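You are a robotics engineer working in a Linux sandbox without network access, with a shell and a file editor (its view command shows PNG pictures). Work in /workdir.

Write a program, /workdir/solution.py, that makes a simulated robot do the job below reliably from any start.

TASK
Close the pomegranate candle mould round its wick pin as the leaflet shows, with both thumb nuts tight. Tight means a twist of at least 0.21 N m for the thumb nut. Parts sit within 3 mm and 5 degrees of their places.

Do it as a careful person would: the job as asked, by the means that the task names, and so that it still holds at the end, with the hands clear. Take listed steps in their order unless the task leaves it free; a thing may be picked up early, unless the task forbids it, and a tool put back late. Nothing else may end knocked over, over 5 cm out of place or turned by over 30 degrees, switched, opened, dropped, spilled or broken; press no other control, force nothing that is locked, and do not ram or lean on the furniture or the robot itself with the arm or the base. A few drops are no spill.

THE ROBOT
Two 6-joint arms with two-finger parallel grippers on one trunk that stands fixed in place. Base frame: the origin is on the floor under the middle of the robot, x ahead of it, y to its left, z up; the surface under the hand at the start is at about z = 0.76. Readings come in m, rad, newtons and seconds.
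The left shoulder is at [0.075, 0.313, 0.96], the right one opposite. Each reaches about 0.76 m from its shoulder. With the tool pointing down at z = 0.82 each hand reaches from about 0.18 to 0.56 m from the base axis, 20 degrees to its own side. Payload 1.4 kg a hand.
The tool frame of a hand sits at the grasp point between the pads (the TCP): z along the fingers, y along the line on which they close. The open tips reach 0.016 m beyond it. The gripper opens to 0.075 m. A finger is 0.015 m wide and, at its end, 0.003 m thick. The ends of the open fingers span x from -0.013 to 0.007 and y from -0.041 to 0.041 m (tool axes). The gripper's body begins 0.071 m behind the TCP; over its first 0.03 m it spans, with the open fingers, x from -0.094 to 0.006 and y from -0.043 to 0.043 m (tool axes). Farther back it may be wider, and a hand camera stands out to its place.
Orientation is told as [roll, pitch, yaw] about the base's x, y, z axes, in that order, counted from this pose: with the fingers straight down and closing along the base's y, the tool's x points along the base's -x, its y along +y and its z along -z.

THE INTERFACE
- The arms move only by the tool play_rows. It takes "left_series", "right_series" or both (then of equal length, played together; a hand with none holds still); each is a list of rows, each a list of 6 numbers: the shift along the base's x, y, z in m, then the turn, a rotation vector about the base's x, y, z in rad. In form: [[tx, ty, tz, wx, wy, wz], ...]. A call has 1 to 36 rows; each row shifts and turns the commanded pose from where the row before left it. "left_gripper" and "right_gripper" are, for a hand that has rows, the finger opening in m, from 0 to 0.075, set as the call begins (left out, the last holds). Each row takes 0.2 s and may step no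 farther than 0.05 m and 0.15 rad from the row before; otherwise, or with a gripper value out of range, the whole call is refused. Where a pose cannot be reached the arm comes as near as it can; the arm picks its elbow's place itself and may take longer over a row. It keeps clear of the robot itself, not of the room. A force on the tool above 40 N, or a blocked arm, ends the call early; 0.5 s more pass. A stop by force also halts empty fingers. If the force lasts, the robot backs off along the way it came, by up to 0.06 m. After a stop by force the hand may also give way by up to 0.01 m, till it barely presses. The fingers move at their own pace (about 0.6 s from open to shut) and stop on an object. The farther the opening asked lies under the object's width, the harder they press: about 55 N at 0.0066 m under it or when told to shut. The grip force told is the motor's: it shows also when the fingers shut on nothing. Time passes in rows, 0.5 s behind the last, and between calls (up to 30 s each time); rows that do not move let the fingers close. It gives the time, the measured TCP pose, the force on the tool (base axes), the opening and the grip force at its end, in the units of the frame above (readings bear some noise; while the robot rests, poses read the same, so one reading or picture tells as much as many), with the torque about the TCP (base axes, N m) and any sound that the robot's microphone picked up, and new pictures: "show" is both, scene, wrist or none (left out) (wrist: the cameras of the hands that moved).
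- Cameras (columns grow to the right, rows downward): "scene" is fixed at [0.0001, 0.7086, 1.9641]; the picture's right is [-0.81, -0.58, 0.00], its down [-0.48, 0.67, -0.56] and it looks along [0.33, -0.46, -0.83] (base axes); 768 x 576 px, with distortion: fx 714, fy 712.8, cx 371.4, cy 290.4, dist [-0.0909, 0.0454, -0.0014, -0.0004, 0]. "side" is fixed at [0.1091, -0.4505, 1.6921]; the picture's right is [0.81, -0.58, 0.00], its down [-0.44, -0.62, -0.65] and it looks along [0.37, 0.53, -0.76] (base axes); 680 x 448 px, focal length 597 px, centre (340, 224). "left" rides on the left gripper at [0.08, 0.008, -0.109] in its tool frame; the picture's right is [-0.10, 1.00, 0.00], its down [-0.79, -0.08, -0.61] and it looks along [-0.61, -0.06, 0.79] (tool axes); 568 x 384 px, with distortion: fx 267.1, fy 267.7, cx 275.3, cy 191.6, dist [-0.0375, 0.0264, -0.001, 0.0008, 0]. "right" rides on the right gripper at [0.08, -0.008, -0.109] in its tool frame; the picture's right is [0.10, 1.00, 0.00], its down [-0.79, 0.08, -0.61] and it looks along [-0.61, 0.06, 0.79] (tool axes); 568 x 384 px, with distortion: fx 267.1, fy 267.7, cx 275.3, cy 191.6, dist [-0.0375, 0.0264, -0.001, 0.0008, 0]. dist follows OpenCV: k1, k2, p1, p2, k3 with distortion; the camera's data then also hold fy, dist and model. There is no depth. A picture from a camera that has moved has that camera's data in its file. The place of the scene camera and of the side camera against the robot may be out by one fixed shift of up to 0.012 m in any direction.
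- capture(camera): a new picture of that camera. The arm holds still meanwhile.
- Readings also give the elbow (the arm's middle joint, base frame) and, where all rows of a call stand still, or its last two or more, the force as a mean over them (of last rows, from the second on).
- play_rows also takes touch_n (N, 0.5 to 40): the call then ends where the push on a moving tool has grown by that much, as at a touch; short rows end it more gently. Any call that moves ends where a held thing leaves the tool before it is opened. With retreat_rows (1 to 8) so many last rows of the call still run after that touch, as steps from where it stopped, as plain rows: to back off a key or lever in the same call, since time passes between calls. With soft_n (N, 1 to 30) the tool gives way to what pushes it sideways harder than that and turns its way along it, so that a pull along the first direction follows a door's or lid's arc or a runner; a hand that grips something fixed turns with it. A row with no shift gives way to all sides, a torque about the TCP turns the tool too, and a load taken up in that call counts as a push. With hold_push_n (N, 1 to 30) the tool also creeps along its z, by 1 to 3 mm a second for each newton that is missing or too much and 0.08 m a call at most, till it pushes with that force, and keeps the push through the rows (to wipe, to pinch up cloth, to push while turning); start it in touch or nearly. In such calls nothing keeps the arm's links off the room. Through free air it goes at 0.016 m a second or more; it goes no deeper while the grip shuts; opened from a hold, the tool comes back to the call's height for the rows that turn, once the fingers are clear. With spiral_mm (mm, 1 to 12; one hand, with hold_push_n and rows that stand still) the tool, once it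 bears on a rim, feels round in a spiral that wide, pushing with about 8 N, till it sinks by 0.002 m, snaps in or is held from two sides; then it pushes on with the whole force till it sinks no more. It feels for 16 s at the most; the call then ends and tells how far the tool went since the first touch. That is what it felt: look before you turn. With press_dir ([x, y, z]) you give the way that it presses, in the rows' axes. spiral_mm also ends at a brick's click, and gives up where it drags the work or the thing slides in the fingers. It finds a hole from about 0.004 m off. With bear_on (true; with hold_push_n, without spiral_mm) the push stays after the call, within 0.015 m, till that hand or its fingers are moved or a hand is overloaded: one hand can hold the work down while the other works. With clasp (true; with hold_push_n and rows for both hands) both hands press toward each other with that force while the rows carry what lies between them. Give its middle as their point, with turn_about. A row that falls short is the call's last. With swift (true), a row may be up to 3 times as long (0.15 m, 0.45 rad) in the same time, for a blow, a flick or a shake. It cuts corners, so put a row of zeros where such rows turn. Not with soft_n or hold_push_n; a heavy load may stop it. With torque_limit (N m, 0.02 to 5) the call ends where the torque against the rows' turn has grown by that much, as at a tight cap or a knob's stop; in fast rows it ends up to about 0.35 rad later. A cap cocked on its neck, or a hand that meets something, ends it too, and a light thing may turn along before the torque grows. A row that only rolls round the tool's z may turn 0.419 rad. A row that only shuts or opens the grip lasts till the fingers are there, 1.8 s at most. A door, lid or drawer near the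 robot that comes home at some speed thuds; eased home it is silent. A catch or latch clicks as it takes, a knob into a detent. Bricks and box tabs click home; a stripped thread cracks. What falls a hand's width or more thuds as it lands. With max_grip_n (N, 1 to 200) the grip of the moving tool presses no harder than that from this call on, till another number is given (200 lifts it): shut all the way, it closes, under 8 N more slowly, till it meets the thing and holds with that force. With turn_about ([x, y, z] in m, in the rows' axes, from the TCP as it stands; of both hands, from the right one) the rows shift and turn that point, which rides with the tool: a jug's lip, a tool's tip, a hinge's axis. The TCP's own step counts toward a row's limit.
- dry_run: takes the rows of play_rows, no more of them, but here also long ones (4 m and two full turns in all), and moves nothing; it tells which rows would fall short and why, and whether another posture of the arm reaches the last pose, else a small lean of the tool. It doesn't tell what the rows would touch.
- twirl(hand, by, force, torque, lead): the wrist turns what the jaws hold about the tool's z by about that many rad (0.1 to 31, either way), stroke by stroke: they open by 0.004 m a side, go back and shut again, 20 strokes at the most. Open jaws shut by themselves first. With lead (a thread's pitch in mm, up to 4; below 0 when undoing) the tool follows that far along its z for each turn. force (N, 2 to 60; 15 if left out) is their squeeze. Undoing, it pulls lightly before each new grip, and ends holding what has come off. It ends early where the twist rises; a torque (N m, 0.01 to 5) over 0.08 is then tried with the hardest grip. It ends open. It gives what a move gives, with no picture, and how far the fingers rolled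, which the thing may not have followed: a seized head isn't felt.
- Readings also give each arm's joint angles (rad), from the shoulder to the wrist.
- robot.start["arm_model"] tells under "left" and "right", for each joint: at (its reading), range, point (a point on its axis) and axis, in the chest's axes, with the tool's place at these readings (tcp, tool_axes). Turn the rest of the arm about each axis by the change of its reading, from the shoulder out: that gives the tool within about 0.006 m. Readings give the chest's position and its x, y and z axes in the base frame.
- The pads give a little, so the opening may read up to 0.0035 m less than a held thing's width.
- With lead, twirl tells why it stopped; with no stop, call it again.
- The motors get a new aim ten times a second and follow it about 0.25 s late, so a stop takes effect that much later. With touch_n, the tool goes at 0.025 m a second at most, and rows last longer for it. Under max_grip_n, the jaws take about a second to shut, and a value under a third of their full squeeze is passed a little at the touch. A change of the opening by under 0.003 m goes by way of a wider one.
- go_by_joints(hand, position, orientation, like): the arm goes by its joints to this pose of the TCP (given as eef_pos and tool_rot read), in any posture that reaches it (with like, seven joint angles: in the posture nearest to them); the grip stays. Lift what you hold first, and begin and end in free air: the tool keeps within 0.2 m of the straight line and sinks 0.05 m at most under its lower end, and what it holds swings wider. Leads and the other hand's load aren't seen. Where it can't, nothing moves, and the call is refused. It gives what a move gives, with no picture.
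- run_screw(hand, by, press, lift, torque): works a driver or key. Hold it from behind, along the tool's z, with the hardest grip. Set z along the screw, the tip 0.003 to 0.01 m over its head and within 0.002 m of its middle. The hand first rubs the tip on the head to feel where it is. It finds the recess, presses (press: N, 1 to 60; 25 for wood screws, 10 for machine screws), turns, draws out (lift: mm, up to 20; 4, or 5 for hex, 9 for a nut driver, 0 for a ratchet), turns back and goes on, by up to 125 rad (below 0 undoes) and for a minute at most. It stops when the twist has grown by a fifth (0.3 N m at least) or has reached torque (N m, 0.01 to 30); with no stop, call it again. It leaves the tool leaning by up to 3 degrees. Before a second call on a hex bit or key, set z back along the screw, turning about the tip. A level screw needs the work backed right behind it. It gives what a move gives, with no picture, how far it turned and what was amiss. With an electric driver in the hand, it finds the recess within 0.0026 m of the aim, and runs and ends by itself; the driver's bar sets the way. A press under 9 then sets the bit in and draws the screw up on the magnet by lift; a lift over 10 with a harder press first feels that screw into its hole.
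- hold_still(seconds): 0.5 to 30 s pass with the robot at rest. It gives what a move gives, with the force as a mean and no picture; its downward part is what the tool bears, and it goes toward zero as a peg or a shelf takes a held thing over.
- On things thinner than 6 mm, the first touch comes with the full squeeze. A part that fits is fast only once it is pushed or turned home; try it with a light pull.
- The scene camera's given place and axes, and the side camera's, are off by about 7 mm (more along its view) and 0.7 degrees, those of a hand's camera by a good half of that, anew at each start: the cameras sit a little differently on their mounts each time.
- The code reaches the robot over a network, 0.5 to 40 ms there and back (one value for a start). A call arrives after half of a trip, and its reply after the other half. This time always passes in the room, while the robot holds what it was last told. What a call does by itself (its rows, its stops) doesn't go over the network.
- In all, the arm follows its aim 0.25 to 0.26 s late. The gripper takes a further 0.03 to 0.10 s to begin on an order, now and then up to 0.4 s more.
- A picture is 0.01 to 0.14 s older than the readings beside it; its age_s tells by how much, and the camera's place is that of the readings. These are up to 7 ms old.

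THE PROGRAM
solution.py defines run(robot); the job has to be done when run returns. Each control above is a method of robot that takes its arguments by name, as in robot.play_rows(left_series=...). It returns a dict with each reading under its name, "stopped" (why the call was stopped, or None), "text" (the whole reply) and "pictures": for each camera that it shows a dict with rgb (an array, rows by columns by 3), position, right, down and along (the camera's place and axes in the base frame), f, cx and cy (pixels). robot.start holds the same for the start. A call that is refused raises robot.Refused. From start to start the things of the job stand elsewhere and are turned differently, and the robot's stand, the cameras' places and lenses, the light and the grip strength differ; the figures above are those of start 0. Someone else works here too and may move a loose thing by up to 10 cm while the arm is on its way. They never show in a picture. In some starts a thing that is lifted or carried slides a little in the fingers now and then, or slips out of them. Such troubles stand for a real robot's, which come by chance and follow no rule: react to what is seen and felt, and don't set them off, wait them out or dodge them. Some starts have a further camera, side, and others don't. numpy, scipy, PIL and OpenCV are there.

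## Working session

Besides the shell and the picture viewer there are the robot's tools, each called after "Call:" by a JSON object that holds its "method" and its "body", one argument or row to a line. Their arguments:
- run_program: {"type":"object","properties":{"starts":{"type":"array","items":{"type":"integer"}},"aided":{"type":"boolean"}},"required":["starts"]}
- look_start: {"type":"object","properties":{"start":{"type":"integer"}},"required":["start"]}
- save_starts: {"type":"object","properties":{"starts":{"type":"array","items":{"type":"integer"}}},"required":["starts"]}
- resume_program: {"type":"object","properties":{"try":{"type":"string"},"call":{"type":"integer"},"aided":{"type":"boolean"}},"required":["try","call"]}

Start 0 reads:
time: 0.0
left_eef_pos: [0.2389, 0.4909, 1.0013]
left_tool_rot: [0.005, 0.0, 0.005]
left_wrist_force: [-0.1, -0.1, 0.5]
left_torque: [0.05, 0.0, -0.02]
left_grip_width: 0.0752
left_finger_force: 0.0
left_joint angles: [-0.705, 0.082, 0.0, 1.656, 1.401, 1.574, -0.7]
left_elbow: [0.0882, 0.3285, 1.2218]
right_eef_pos: [0.2797, -0.4334, 0.9984]
right_tool_rot: [-0.009, 0.002, -0.005]
right_wrist_force: [-0.4, -0.5, -0.1]
right_torque: [-0.01, 0.01, 0.02]
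right_grip_width: 0.0751
right_finger_force: 0.0
right_joint angles: [-0.464, 0.089, 0.0, 1.66, 1.391, 1.58, -0.459]
right_elbow: [0.1001, -0.3187, 1.2248]
chest position: [0.0001, -0.0001, 0.9599]
chest axes: [[1.0, 0.0, 0.0], [0.0, 1.0, 0.0], [0.0, 0.0, 1.0]]
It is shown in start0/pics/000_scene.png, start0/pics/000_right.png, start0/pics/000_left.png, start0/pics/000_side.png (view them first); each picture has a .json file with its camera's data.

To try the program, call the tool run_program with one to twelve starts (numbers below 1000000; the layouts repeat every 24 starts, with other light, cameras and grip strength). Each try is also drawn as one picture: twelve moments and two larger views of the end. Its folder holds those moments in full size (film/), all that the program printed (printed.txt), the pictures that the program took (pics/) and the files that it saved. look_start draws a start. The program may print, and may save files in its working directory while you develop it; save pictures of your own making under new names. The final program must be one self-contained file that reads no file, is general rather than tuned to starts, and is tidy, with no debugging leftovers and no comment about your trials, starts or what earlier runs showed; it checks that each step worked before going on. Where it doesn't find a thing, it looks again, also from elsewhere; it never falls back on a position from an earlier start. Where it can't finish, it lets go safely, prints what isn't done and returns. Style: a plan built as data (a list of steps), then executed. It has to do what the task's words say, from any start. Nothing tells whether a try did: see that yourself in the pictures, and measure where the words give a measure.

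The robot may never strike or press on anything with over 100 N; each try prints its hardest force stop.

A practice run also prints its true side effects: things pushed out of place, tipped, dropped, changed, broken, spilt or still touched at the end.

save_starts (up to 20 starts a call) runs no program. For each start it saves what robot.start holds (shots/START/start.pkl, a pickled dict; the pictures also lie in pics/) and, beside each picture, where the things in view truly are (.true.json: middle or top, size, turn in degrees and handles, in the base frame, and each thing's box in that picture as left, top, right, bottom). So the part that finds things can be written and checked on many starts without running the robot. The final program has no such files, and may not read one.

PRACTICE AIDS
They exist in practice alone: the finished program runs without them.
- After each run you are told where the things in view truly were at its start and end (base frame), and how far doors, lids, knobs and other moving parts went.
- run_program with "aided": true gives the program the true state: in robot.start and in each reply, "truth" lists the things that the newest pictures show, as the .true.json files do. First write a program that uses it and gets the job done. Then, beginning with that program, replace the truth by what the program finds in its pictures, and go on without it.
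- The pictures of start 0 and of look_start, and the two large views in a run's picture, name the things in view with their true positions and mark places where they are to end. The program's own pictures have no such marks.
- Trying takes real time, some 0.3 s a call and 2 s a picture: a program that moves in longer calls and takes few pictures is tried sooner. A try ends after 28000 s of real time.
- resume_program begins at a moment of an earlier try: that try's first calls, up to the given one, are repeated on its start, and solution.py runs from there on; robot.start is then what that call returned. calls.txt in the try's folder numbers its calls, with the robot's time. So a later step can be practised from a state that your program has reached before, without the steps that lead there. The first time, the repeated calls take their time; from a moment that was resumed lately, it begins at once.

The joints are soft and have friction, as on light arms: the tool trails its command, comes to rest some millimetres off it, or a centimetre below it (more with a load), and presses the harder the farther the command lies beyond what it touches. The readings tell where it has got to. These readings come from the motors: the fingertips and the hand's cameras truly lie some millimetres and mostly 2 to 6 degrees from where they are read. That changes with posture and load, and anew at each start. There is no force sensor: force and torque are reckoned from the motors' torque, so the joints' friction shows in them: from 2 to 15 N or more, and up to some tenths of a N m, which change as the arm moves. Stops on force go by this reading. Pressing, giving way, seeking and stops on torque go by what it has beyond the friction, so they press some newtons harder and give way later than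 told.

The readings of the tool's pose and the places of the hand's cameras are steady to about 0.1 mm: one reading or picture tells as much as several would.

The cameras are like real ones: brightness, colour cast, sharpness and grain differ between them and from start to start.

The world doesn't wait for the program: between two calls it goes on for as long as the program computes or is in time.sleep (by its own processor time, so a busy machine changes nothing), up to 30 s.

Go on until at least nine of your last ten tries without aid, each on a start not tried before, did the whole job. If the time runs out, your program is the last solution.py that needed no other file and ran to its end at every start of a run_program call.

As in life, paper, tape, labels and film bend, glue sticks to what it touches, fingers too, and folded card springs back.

```bash
cd /workdir; ls -laR . | head -50; cat start0/pics/*.json; nproc; free -g; python3 -c "import cv2, numpy, scipy; print(cv2.__version__, numpy.__version__, scipy.__version__)"
```

```text
.:
total 16
drwxr-xr-x  4 agent agent 4096 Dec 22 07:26 .
drwxr-xr-x 22 root  root  4096 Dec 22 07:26 ..
drwxr-xr-x  2 agent agent 4096 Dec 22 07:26 pics
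drwxr-xr-x  3 agent agent 4096 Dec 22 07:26 start0

./pics:
total 8
drwxr-xr-x 2 agent agent 4096 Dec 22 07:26 .
drwxr-xr-x 4 agent agent 4096 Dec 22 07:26 ..

./start0:
total 12
drwxr-xr-x 3 agent agent 4096 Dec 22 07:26 .
drwxr-xr-x 4 agent agent 4096 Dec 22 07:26 ..
drwxr-xr-x 2 agent agent 4096 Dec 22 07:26 pics

./start0/pics:
total 1616
drwxr-xr-x 2 agent agent   4096 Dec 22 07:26 .
drwxr-xr-x 3 agent agent   4096 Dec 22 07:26 ..
-rw-r--r-- 1 agent agent    276 Jan  1  1970 000_left.json
-rw-r--r-- 1 agent agent 269277 Jan  1  1970 000_left.png
-rw-r--r-- 1 agent agent    277 Jan  1  1970 000_right.json
-rw-r--r-- 1 agent agent 260440 Jan  1  1970 000_right.png
-rw-r--r-- 1 agent agent    277 Jan  1  1970 000_scene.json
-rw-r--r-- 1 agent agent 625988 Jan  1  1970 000_scene.png
-rw-r--r-- 1 agent agent    197 Jan  1  1970 000_side.json
-rw-r--r-- 1 agent agent 466951 Jan  1  1970 000_side.png
{"position": [0.1605, 0.4982, 1.1107], "right": [0.0918, 0.9958, 0.0055], "down": [0.7877, -0.076, 0.6114], "along": [0.6091, -0.0519, -0.7914], "f": 267.1, "cx": 275.3, "cy": 191.6, "fy": 267.7, "dist": [-0.0375, 0.0264, -0.001, 0.0008, 0], "model": "radial", "age_s": 0.102}{"position": [0.2007, -0.4404, 1.1078], "right": [-0.0917, 0.9957, -0.0078], "down": [0.789, 0.0774, 0.6095], "along": [0.6075, 0.0497, -0.7928], "f": 267.1, "cx": 275.3, "cy": 191.6, "fy": 267.7, "dist": [-0.0375, 0.0264, -0.001, 0.0008, 0], "model": "radial", "age_s": 0.113}{"position": [0.0001, 0.7086, 1.9641], "right": [-0.8126, -0.5828, 0.0], "down": [-0.4814, 0.6712, -0.5637], "along": [0.3285, -0.458, -0.826], "f": 714.0, "cx": 371.4, "cy": 290.4, "fy": 712.8, "dist": [-0.0909, 0.0454, -0.0014, -0.0004, 0], "model": "radial", "age_s": 0.091}{"position": [0.1091, -0.4505, 1.6921], "right": [0.815, -0.5795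, 0.0], "down": [-0.4427, -0.6226, -0.6452], "along": [0.3739, 0.5258, -0.764], "f": 597.3, "cx": 340.0, "cy": 224.0, "age_s": 0.111}2
               total        used        free      shared  buff/cache   available
Mem:               3           0           3           0           0           3
Swap:              0           0           0
4.12.0 2.3.5 1.16.1
```

View /workdir/start0/pics/000_scene.png

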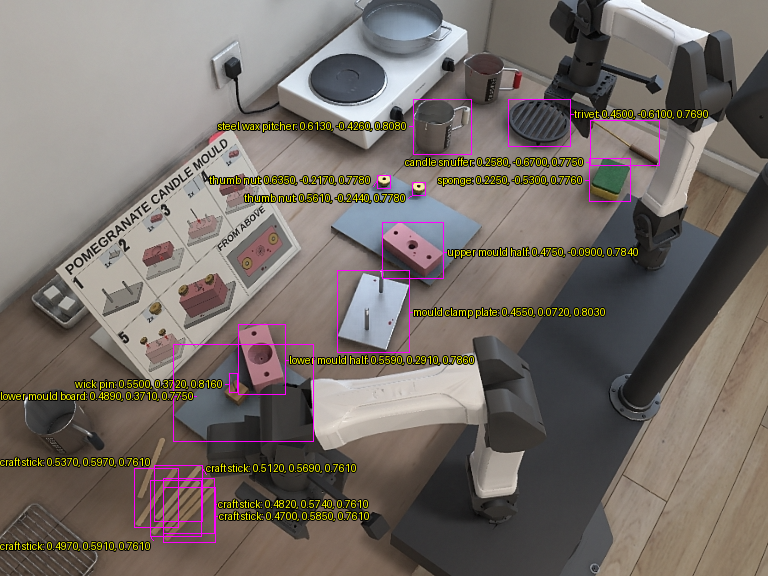

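View /workdir/start0/pics/000_right.png

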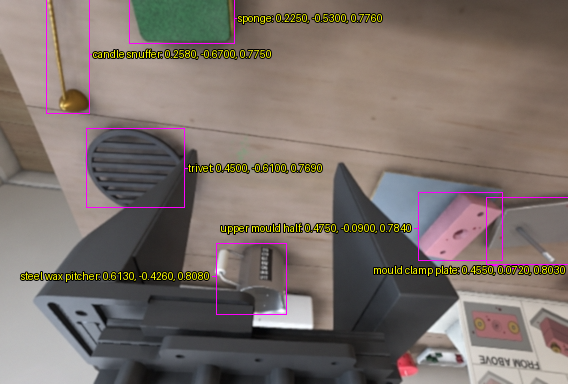

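View /workdir/start0/pics/000_left.png

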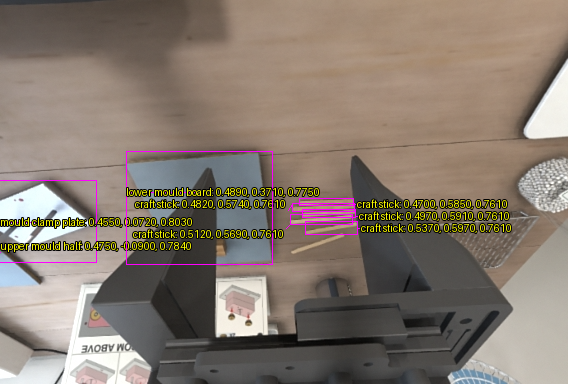

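View /workdir/start0/pics/000_side.png

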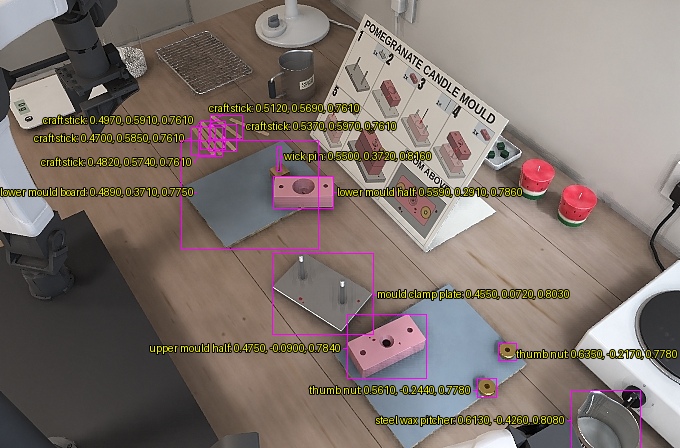

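Call:
{"method": "save_starts", "body": {
  "starts": [0,1,2,3,4,5,6,7,8,9,10,11,12,13,14,15,16,17,18,19]
}}

```text
shots/0: start.pkl, pics/000_scene.true.json, pics/000_right.true.json, pics/000_left.true.json, pics/000_side.true.json
shots/1: start.pkl, pics/000_scene.true.json, pics/000_right.true.json, pics/000_left.true.json, pics/000_side.true.json
shots/2: start.pkl, pics/000_scene.true.json, pics/000_right.true.json, pics/000_left.true.json, pics/000_side.true.json
shots/3: start.pkl, pics/000_scene.true.json, pics/000_right.true.json, pics/000_left.true.json, pics/000_side.true.json
shots/4: start.pkl, pics/000_scene.true.json, pics/000_right.true.json, pics/000_left.true.json, pics/000_side.true.json
shots/5: start.pkl, pics/000_scene.true.json, pics/000_right.true.json, pics/000_left.true.json, pics/000_side.true.json
shots/6: start.pkl, pics/000_scene.true.json, pics/000_right.true.json, pics/000_left.true.json, pics/000_side.true.json
shots/7: start.pkl, pics/000_scene.true.json, pics/000_right.true.json, pics/000_left.true.json, pics/000_side.true.json
shots/8: start.pkl, pics/000_scene.true.json, pics/000_right.true.json, pics/000_left.true.json, pics/000_side.true.json
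shots/9: start.pkl, pics/000_scene.true.json, pics/000_right.true.json, pics/000_left.true.json, pics/000_side.true.json
shots/10: start.pkl, pics/000_scene.true.json, pics/000_right.true.json, pics/000_left.true.json, pics/000_side.true.json
shots/11: start.pkl, pics/000_scene.true.json, pics/000_right.true.json, pics/000_left.true.json, pics/000_side.true.json
shots/12: start.pkl, pics/000_scene.true.json, pics/000_right.true.json, pics/000_left.true.json, pics/000_side.true.json
shots/13: start.pkl, pics/000_scene.true.json, pics/000_right.true.json, pics/000_left.true.json, pics/000_side.true.json
shots/14: start.pkl, pics/000_scene.true.json, pics/000_right.true.json, pics/000_left.true.json, pics/000_side.true.json
shots/15: start.pkl, pics/000_scene.true.json, pics/000_right.true.json, pics/000_left.true.json, pics/000_side.true.json
shots/16: start.pkl, pics/000_scene.true.json, pics/000_right.true.json, pics/000_left.true.json, pics/000_side.true.json
shots/17: start.pkl, pics/000_scene.true.json, pics/000_right.true.json, pics/000_left.true.json, pics/000_side.true.json
shots/18: start.pkl, pics/000_scene.true.json, pics/000_right.true.json, pics/000_left.true.json, pics/000_side.true.json
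shots/19: start.pkl, pics/000_scene.true.json, pics/000_right.true.json, pics/000_left.true.json, pics/000_side.true.json
```

Call:
{"method": "look_start", "body": {
  "start": 1
}}

```text
time: 0.0
left_eef_pos: [0.2585, 0.4672, 1.0015]
left_tool_rot: [0.007, 0.0, 0.005]
left_wrist_force: [0.8, 0.6, 0.5]
left_torque: [0.05, 0.0, -0.04]
left_grip_width: 0.0751
left_finger_force: 0.1
left_joint angles: [-0.602, 0.084, 0.0, 1.655, 1.4, 1.576, -0.595]
left_elbow: [0.0947, 0.3226, 1.222]
right_eef_pos: [0.2632, -0.4555, 1.0012]
right_tool_rot: [-0.009, 0.0, -0.005]
right_wrist_force: [-0.1, -0.2, -0.8]
right_torque: [-0.02, -0.01, 0.03]
right_grip_width: 0.0748
right_finger_force: 0.1
right_joint angles: [-0.559, 0.075, 0.0, 1.665, 1.398, 1.578, -0.553]
right_elbow: [0.0939, -0.3218, 1.2252]
chest position: [0.0001, 0.0001, 0.96]
chest axes: [[1.0, -0.0002, 0.0], [0.0002, 1.0, 0.0], [0.0, 0.0, 1.0]]
pictures: runs/002_start1/pics/000_scene.png, runs/002_start1/pics/000_right.png, runs/002_start1/pics/000_left.png, runs/002_start1/pics/000_side.png
```

```bash
cd /workdir; ls; ls shots shots/0 shots/0/pics; cat shots/0/pics/000_scene.true.json; python3 -c "
import pickle
d=pickle.load(open('shots/0/start.pkl','rb'))
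for k,v in d.items():
    if k=='pictures':
        for c,p in v.items(): print(c,{a:(b if a!='rgb' else b.shape) for a,b in p.items()})
    else: print(k,v)
"
```

```text
pics
runs
shots
start0
shots:
0
1
10
11
12
13
14
15
16
17
18
19
2
3
4
5
6
7
8
9

shots/0:
pics
start.pkl

shots/0/pics:
000_left.json
000_left.png
000_left.true.json
000_right.json
000_right.png
000_right.true.json
000_scene.json
000_scene.png
000_scene.true.json
000_side.json
000_side.png
000_side.true.json
{"time_s": 0.0, "things": [{"name": "mould clamp plate", "centre": [0.455, 0.072, 0.803], "size": [0.16, 0.1, 0.085], "yaw": -72.0, "tilt": 0, "foot_top_z": [0.76, 0.845], "box": [337, 270, 409, 352]}, {"name": "lower mould half", "centre": [0.559, 0.291, 0.786], "size": [0.122, 0.058, 0.034], "yaw": 146.0, "tilt": 0, "foot_top_z": [0.769, 0.803], "box": [238, 324, 285, 394]}, {"name": "wick pin", "centre": [0.55, 0.372, 0.816], "size": [0.003, 0.003, 0.085], "yaw": -90.0, "tilt": 1, "foot_top_z": [0.773, 0.858], "box": [229, 373, 237, 392]}, {"name": "upper mould half", "centre": [0.475, -0.09, 0.784], "size": [0.122, 0.058, 0.03], "yaw": 172.0, "tilt": 0, "foot_top_z": [0.769, 0.799], "box": [382, 222, 443, 278]}, {"name": "thumb nut", "centre": [0.561, -0.244, 0.778], "size": [0.028, 0.027, 0.018], "yaw": -61.0, "tilt": 0, "foot_top_z": [0.769, 0.787], "box": [412, 182, 425, 195]}, {"name": "thumb nut", "centre": [0.635, -0.217, 0.778], "size": [0.028, 0.027, 0.018], "yaw": -33.0, "tilt": 0, "foot_top_z": [0.769, 0.787], "box": [377, 175, 390, 188]}, {"name": "sponge", "centre": [0.225, -0.53, 0.776], "corners": [[0.261, -0.57, 0.763], [0.248, -0.481, 0.763], [0.189, -0.49, 0.777], [0.202, -0.579, 0.789]], "top_z": 0.792, "box": [589, 158, 630, 201]}, {"name": "candle snuffer", "centre": [0.258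, -0.67, 0.775], "size": [0.215, 0.029, 0.032], "yaw": 174.0, "tilt": 0, "foot_top_z": [0.759, 0.792], "box": [590, 120, 659, 165]}, {"name": "trivet", "centre": [0.45, -0.61, 0.769], "size": [0.15, 0.15, 0.018], "yaw": -85.0, "tilt": 0, "foot_top_z": [0.76, 0.778], "box": [508, 99, 570, 146]}, {"name": "craft stick", "centre": [0.47, 0.585, 0.761], "size": [0.113, 0.01, 0.002], "yaw": -92.0, "tilt": 0, "foot_top_z": [0.76, 0.762], "box": [163, 487, 215, 542]}, {"name": "craft stick", "centre": [0.482, 0.574, 0.761], "size": [0.113, 0.01, 0.002], "yaw": -91.0, "tilt": 0, "foot_top_z": [0.76, 0.762], "box": [163, 478, 214, 533]}, {"name": "craft stick", "centre": [0.497, 0.591, 0.761], "size": [0.113, 0.01, 0.002], "yaw": -90.0, "tilt": 0, "foot_top_z": [0.76, 0.762], "box": [150, 480, 201, 536]}, {"name": "lower mould board", "centre": [0.489, 0.371, 0.775], "size": [0.2, 0.26, 0.031], "yaw": -89.0, "tilt": 0, "foot_top_z": [0.76, 0.791], "box": [173, 344, 313, 441]}, {"name": "craft stick", "centre": [0.512, 0.569, 0.761], "size": [0.113, 0.01, 0.002], "yaw": -88.0, "tilt": 0, "foot_top_z": [0.76, 0.762], "box": [154, 465, 202, 521]}, {"name": "steel wax pitcher", "centre": [0.613, -0.426, 0.808], "size": [0.134, 0.086, 0.095], "yaw": 60.0, "tilt": 0, "foot_top_z": [0.76, 0.855], "box": [413, 99, 471, 154]}, {"name": "craft stick", "centre": [0.537, 0.597, 0.761], "size": [0.113, 0.01, 0.002], "yaw": -81.0, "tilt": 0, "foot_top_z": [0.76, 0.762], "box": [134, 468, 178, 527]}]}stopped None
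text time: 0.0
left_eef_pos: [0.2389, 0.4909, 1.0013]
left_tool_rot: [0.005, 0.0, 0.005]
left_wrist_force: [-0.1, -0.1, 0.5]
left_torque: [0.05, 0.0, -0.02]
left_grip_width: 0.0752
left_finger_force: 0.0
left_joint angles: [-0.705, 0.082, 0.0, 1.656, 1.401, 1.574, -0.7]
left_elbow: [0.0882, 0.3285, 1.2218]
right_eef_pos: [0.2797, -0.4334, 0.9984]
right_tool_rot: [-0.009, 0.002, -0.005]
right_wrist_force: [-0.4, -0.5, -0.1]
right_torque: [-0.01, 0.01, 0.02]
right_grip_width: 0.0751
right_finger_force: 0.0
right_joint angles: [-0.464, 0.089, 0.0, 1.66, 1.391, 1.58, -0.459]
right_elbow: [0.1001, -0.3187, 1.2248]
chest position: [0.0001, -0.0001, 0.9599]
chest axes: [[1.0, 0.0, 0.0], [0.0, 1.0, 0.0], [0.0, 0.0, 1.0]]
time 0.0
left_eef_pos [0.2389, 0.4909, 1.0013]
left_tool_rot [0.005, 0.0, 0.005]
left_wrist_force [-0.1, -0.1, 0.5]
left_torque [0.05, 0.0, -0.02]
left_grip_width 0.0752
left_finger_force 0.0
left_joint angles [-0.705, 0.082, 0.0, 1.656, 1.401, 1.574, -0.7]
left_elbow [0.0882, 0.3285, 1.2218]
right_eef_pos [0.2797, -0.4334, 0.9984]
right_tool_rot [-0.009, 0.002, -0.005]
right_wrist_force [-0.4, -0.5, -0.1]
right_torque [-0.01, 0.01, 0.02]
right_grip_width 0.0751
right_finger_force 0.0
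right_joint angles [-0.464, 0.089, 0.0, 1.66, 1.391, 1.58, -0.459]
right_elbow [0.1001, -0.3187, 1.2248]
chest position [0.0001, -0.0001, 0.9599]
chest axes [[1.0, 0.0, 0.0], [0.0, 1.0, 0.0], [0.0, 0.0, 1.0]]
scene {'position': array([1.0000e-04, 7.0860e-01, 1.9641e+00]), 'right': array([-0.8126, -0.5828,  0.    ]), 'down': array([-0.4814,  0.6712, -0.5637]), 'along': array([ 0.3285, -0.458 , -0.826 ]), 'f': 714.0, 'cx': 371.4, 'cy': 290.4, 'fy': 712.8, 'dist': array([-0.0909,  0.0454, -0.0014, -0.0004,  0.    ]), 'model': 'radial', 'age_s': 0.091, 'rgb': (576, 768, 3)}
right {'position': array([ 0.2007, -0.4404,  1.1078]), 'right': array([-0.0917,  0.9957, -0.0078]), 'down': array([0.789 , 0.0774, 0.6095]), 'along': array([ 0.6075,  0.0497, -0.7928]), 'f': 267.1, 'cx': 275.3, 'cy': 191.6, 'fy': 267.7, 'dist': array([-0.0375,  0.0264, -0.001 ,  0.0008,  0.    ]), 'model': 'radial', 'age_s': 0.113, 'rgb': (384, 568, 3)}
left {'position': array([0.1605, 0.4982, 1.1107]), 'right': array([0.0918, 0.9958, 0.0055]), 'down': array([ 0.7877, -0.076 ,  0.6114]), 'along': array([ 0.6091, -0.0519, -0.7914]), 'f': 267.1, 'cx': 275.3, 'cy': 191.6, 'fy': 267.7, 'dist': array([-0.0375,  0.0264, -0.001 ,  0.0008,  0.    ]), 'model': 'radial', 'age_s': 0.102, 'rgb': (384, 568, 3)}
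side {'position': array([ 0.1091, -0.4505,  1.6921]), 'right': array([ 0.815 , -0.5795,  0.    ]), 'down': array([-0.4427, -0.6226, -0.6452]), 'along': array([ 0.3739,  0.5258, -0.764 ]), 'f': 597.3, 'cx': 340.0, 'cy': 224.0, 'age_s': 0.111, 'rgb': (448, 680, 3)}
arm_model {'left': {'at': [-0.70581, 0.08151, 0.0, 1.65562, 1.40185, 1.57429, -0.70005], 'range': [[-2.58309, 3.01942], [-1.53589, 2.05949], [0.0, 0.0], [0.03491, 3.05433], [-1.53589, 1.53589], [0.03491, 3.10669], [-2.05949, 2.05949]], 'point': [[0.06, 0.3, -0.0409], [0.0752, 0.313, 0.0], [0.0752, 0.313, 0.0], [0.0916, 0.3269, 0.2631], [0.283, 0.4901, 0.2817], [0.3132, 0.5158, 0.2078], [0.2832, 0.4904, 0.1724]], 'axis': [[0.0, 0.0, -1.0], [-0.6487, 0.761, 0.0], [0.0, 0.0, 0.0], [-0.6487, 0.761, 0.0], [-0.6487, 0.761, 0.0], [0.761, 0.6487, 0.0027], [0.0003, -0.0044, 1.0]], 'slides': [False, False, False, False, False, False, False], 'tcp': [0.2391, 0.4907, 0.0414], 'tool_axes': [[-1.0, -0.0059, 0.0002], [-0.0059, 1.0, 0.0044], [-0.0003, 0.0044, -1.0]]}, 'right': {'at': [-0.46373, 0.08866, 0.0, 1.65928, 1.39155, 1.58022, -0.45815], 'range': [[-2.58309, 3.01942], [-1.53589, 2.05949], [0.0, 0.0], [0.03491, 3.05433], [-1.53589, 1.53589], [0.03491, 3.10669], [-2.05949, 2.05949]], 'point': [[0.06, -0.3, -0.0409], [0.0779, -0.3089, 0.0], [0.0779, -0.3089, 0.0], [0.0988, -0.3194, 0.263], [0.324, -0.432, 0.2788], [0.3594, -0.4497, 0.2049], [0.324, -0.4324, 0.1695]], 'axis': [[0.0, 0.0, 1.0], [0.4473, 0.8944, 0.0], [0.0, 0.0, 0.0], [0.4473, 0.8944, 0.0], [0.4473, 0.8944, 0.0], [-0.8944, 0.4473, -0.002], [-0.0024, -0.0094, -1.0]], 'slides': [False, False, False, False, False, False, False], 'tcp': [0.2797, -0.4334, 0.0386], 'tool_axes': [[-1.0, 0.0056, 0.0024], [0.0055, 0.9999, -0.0094], [-0.0024, -0.0094, -1.0]]}}
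```

Call:
{"method": "save_starts", "body": {
  "starts": [20,21,22,23]
}}

```text
shots/20: start.pkl, pics/000_scene.true.json, pics/000_right.true.json, pics/000_left.true.json, pics/000_side.true.json
shots/21: start.pkl, pics/000_scene.true.json, pics/000_right.true.json, pics/000_left.true.json, pics/000_side.true.json
shots/22: start.pkl, pics/000_scene.true.json, pics/000_right.true.json, pics/000_left.true.json, pics/000_side.true.json
shots/23: start.pkl, pics/000_scene.true.json, pics/000_right.true.json, pics/000_left.true.json, pics/000_side.true.json
```

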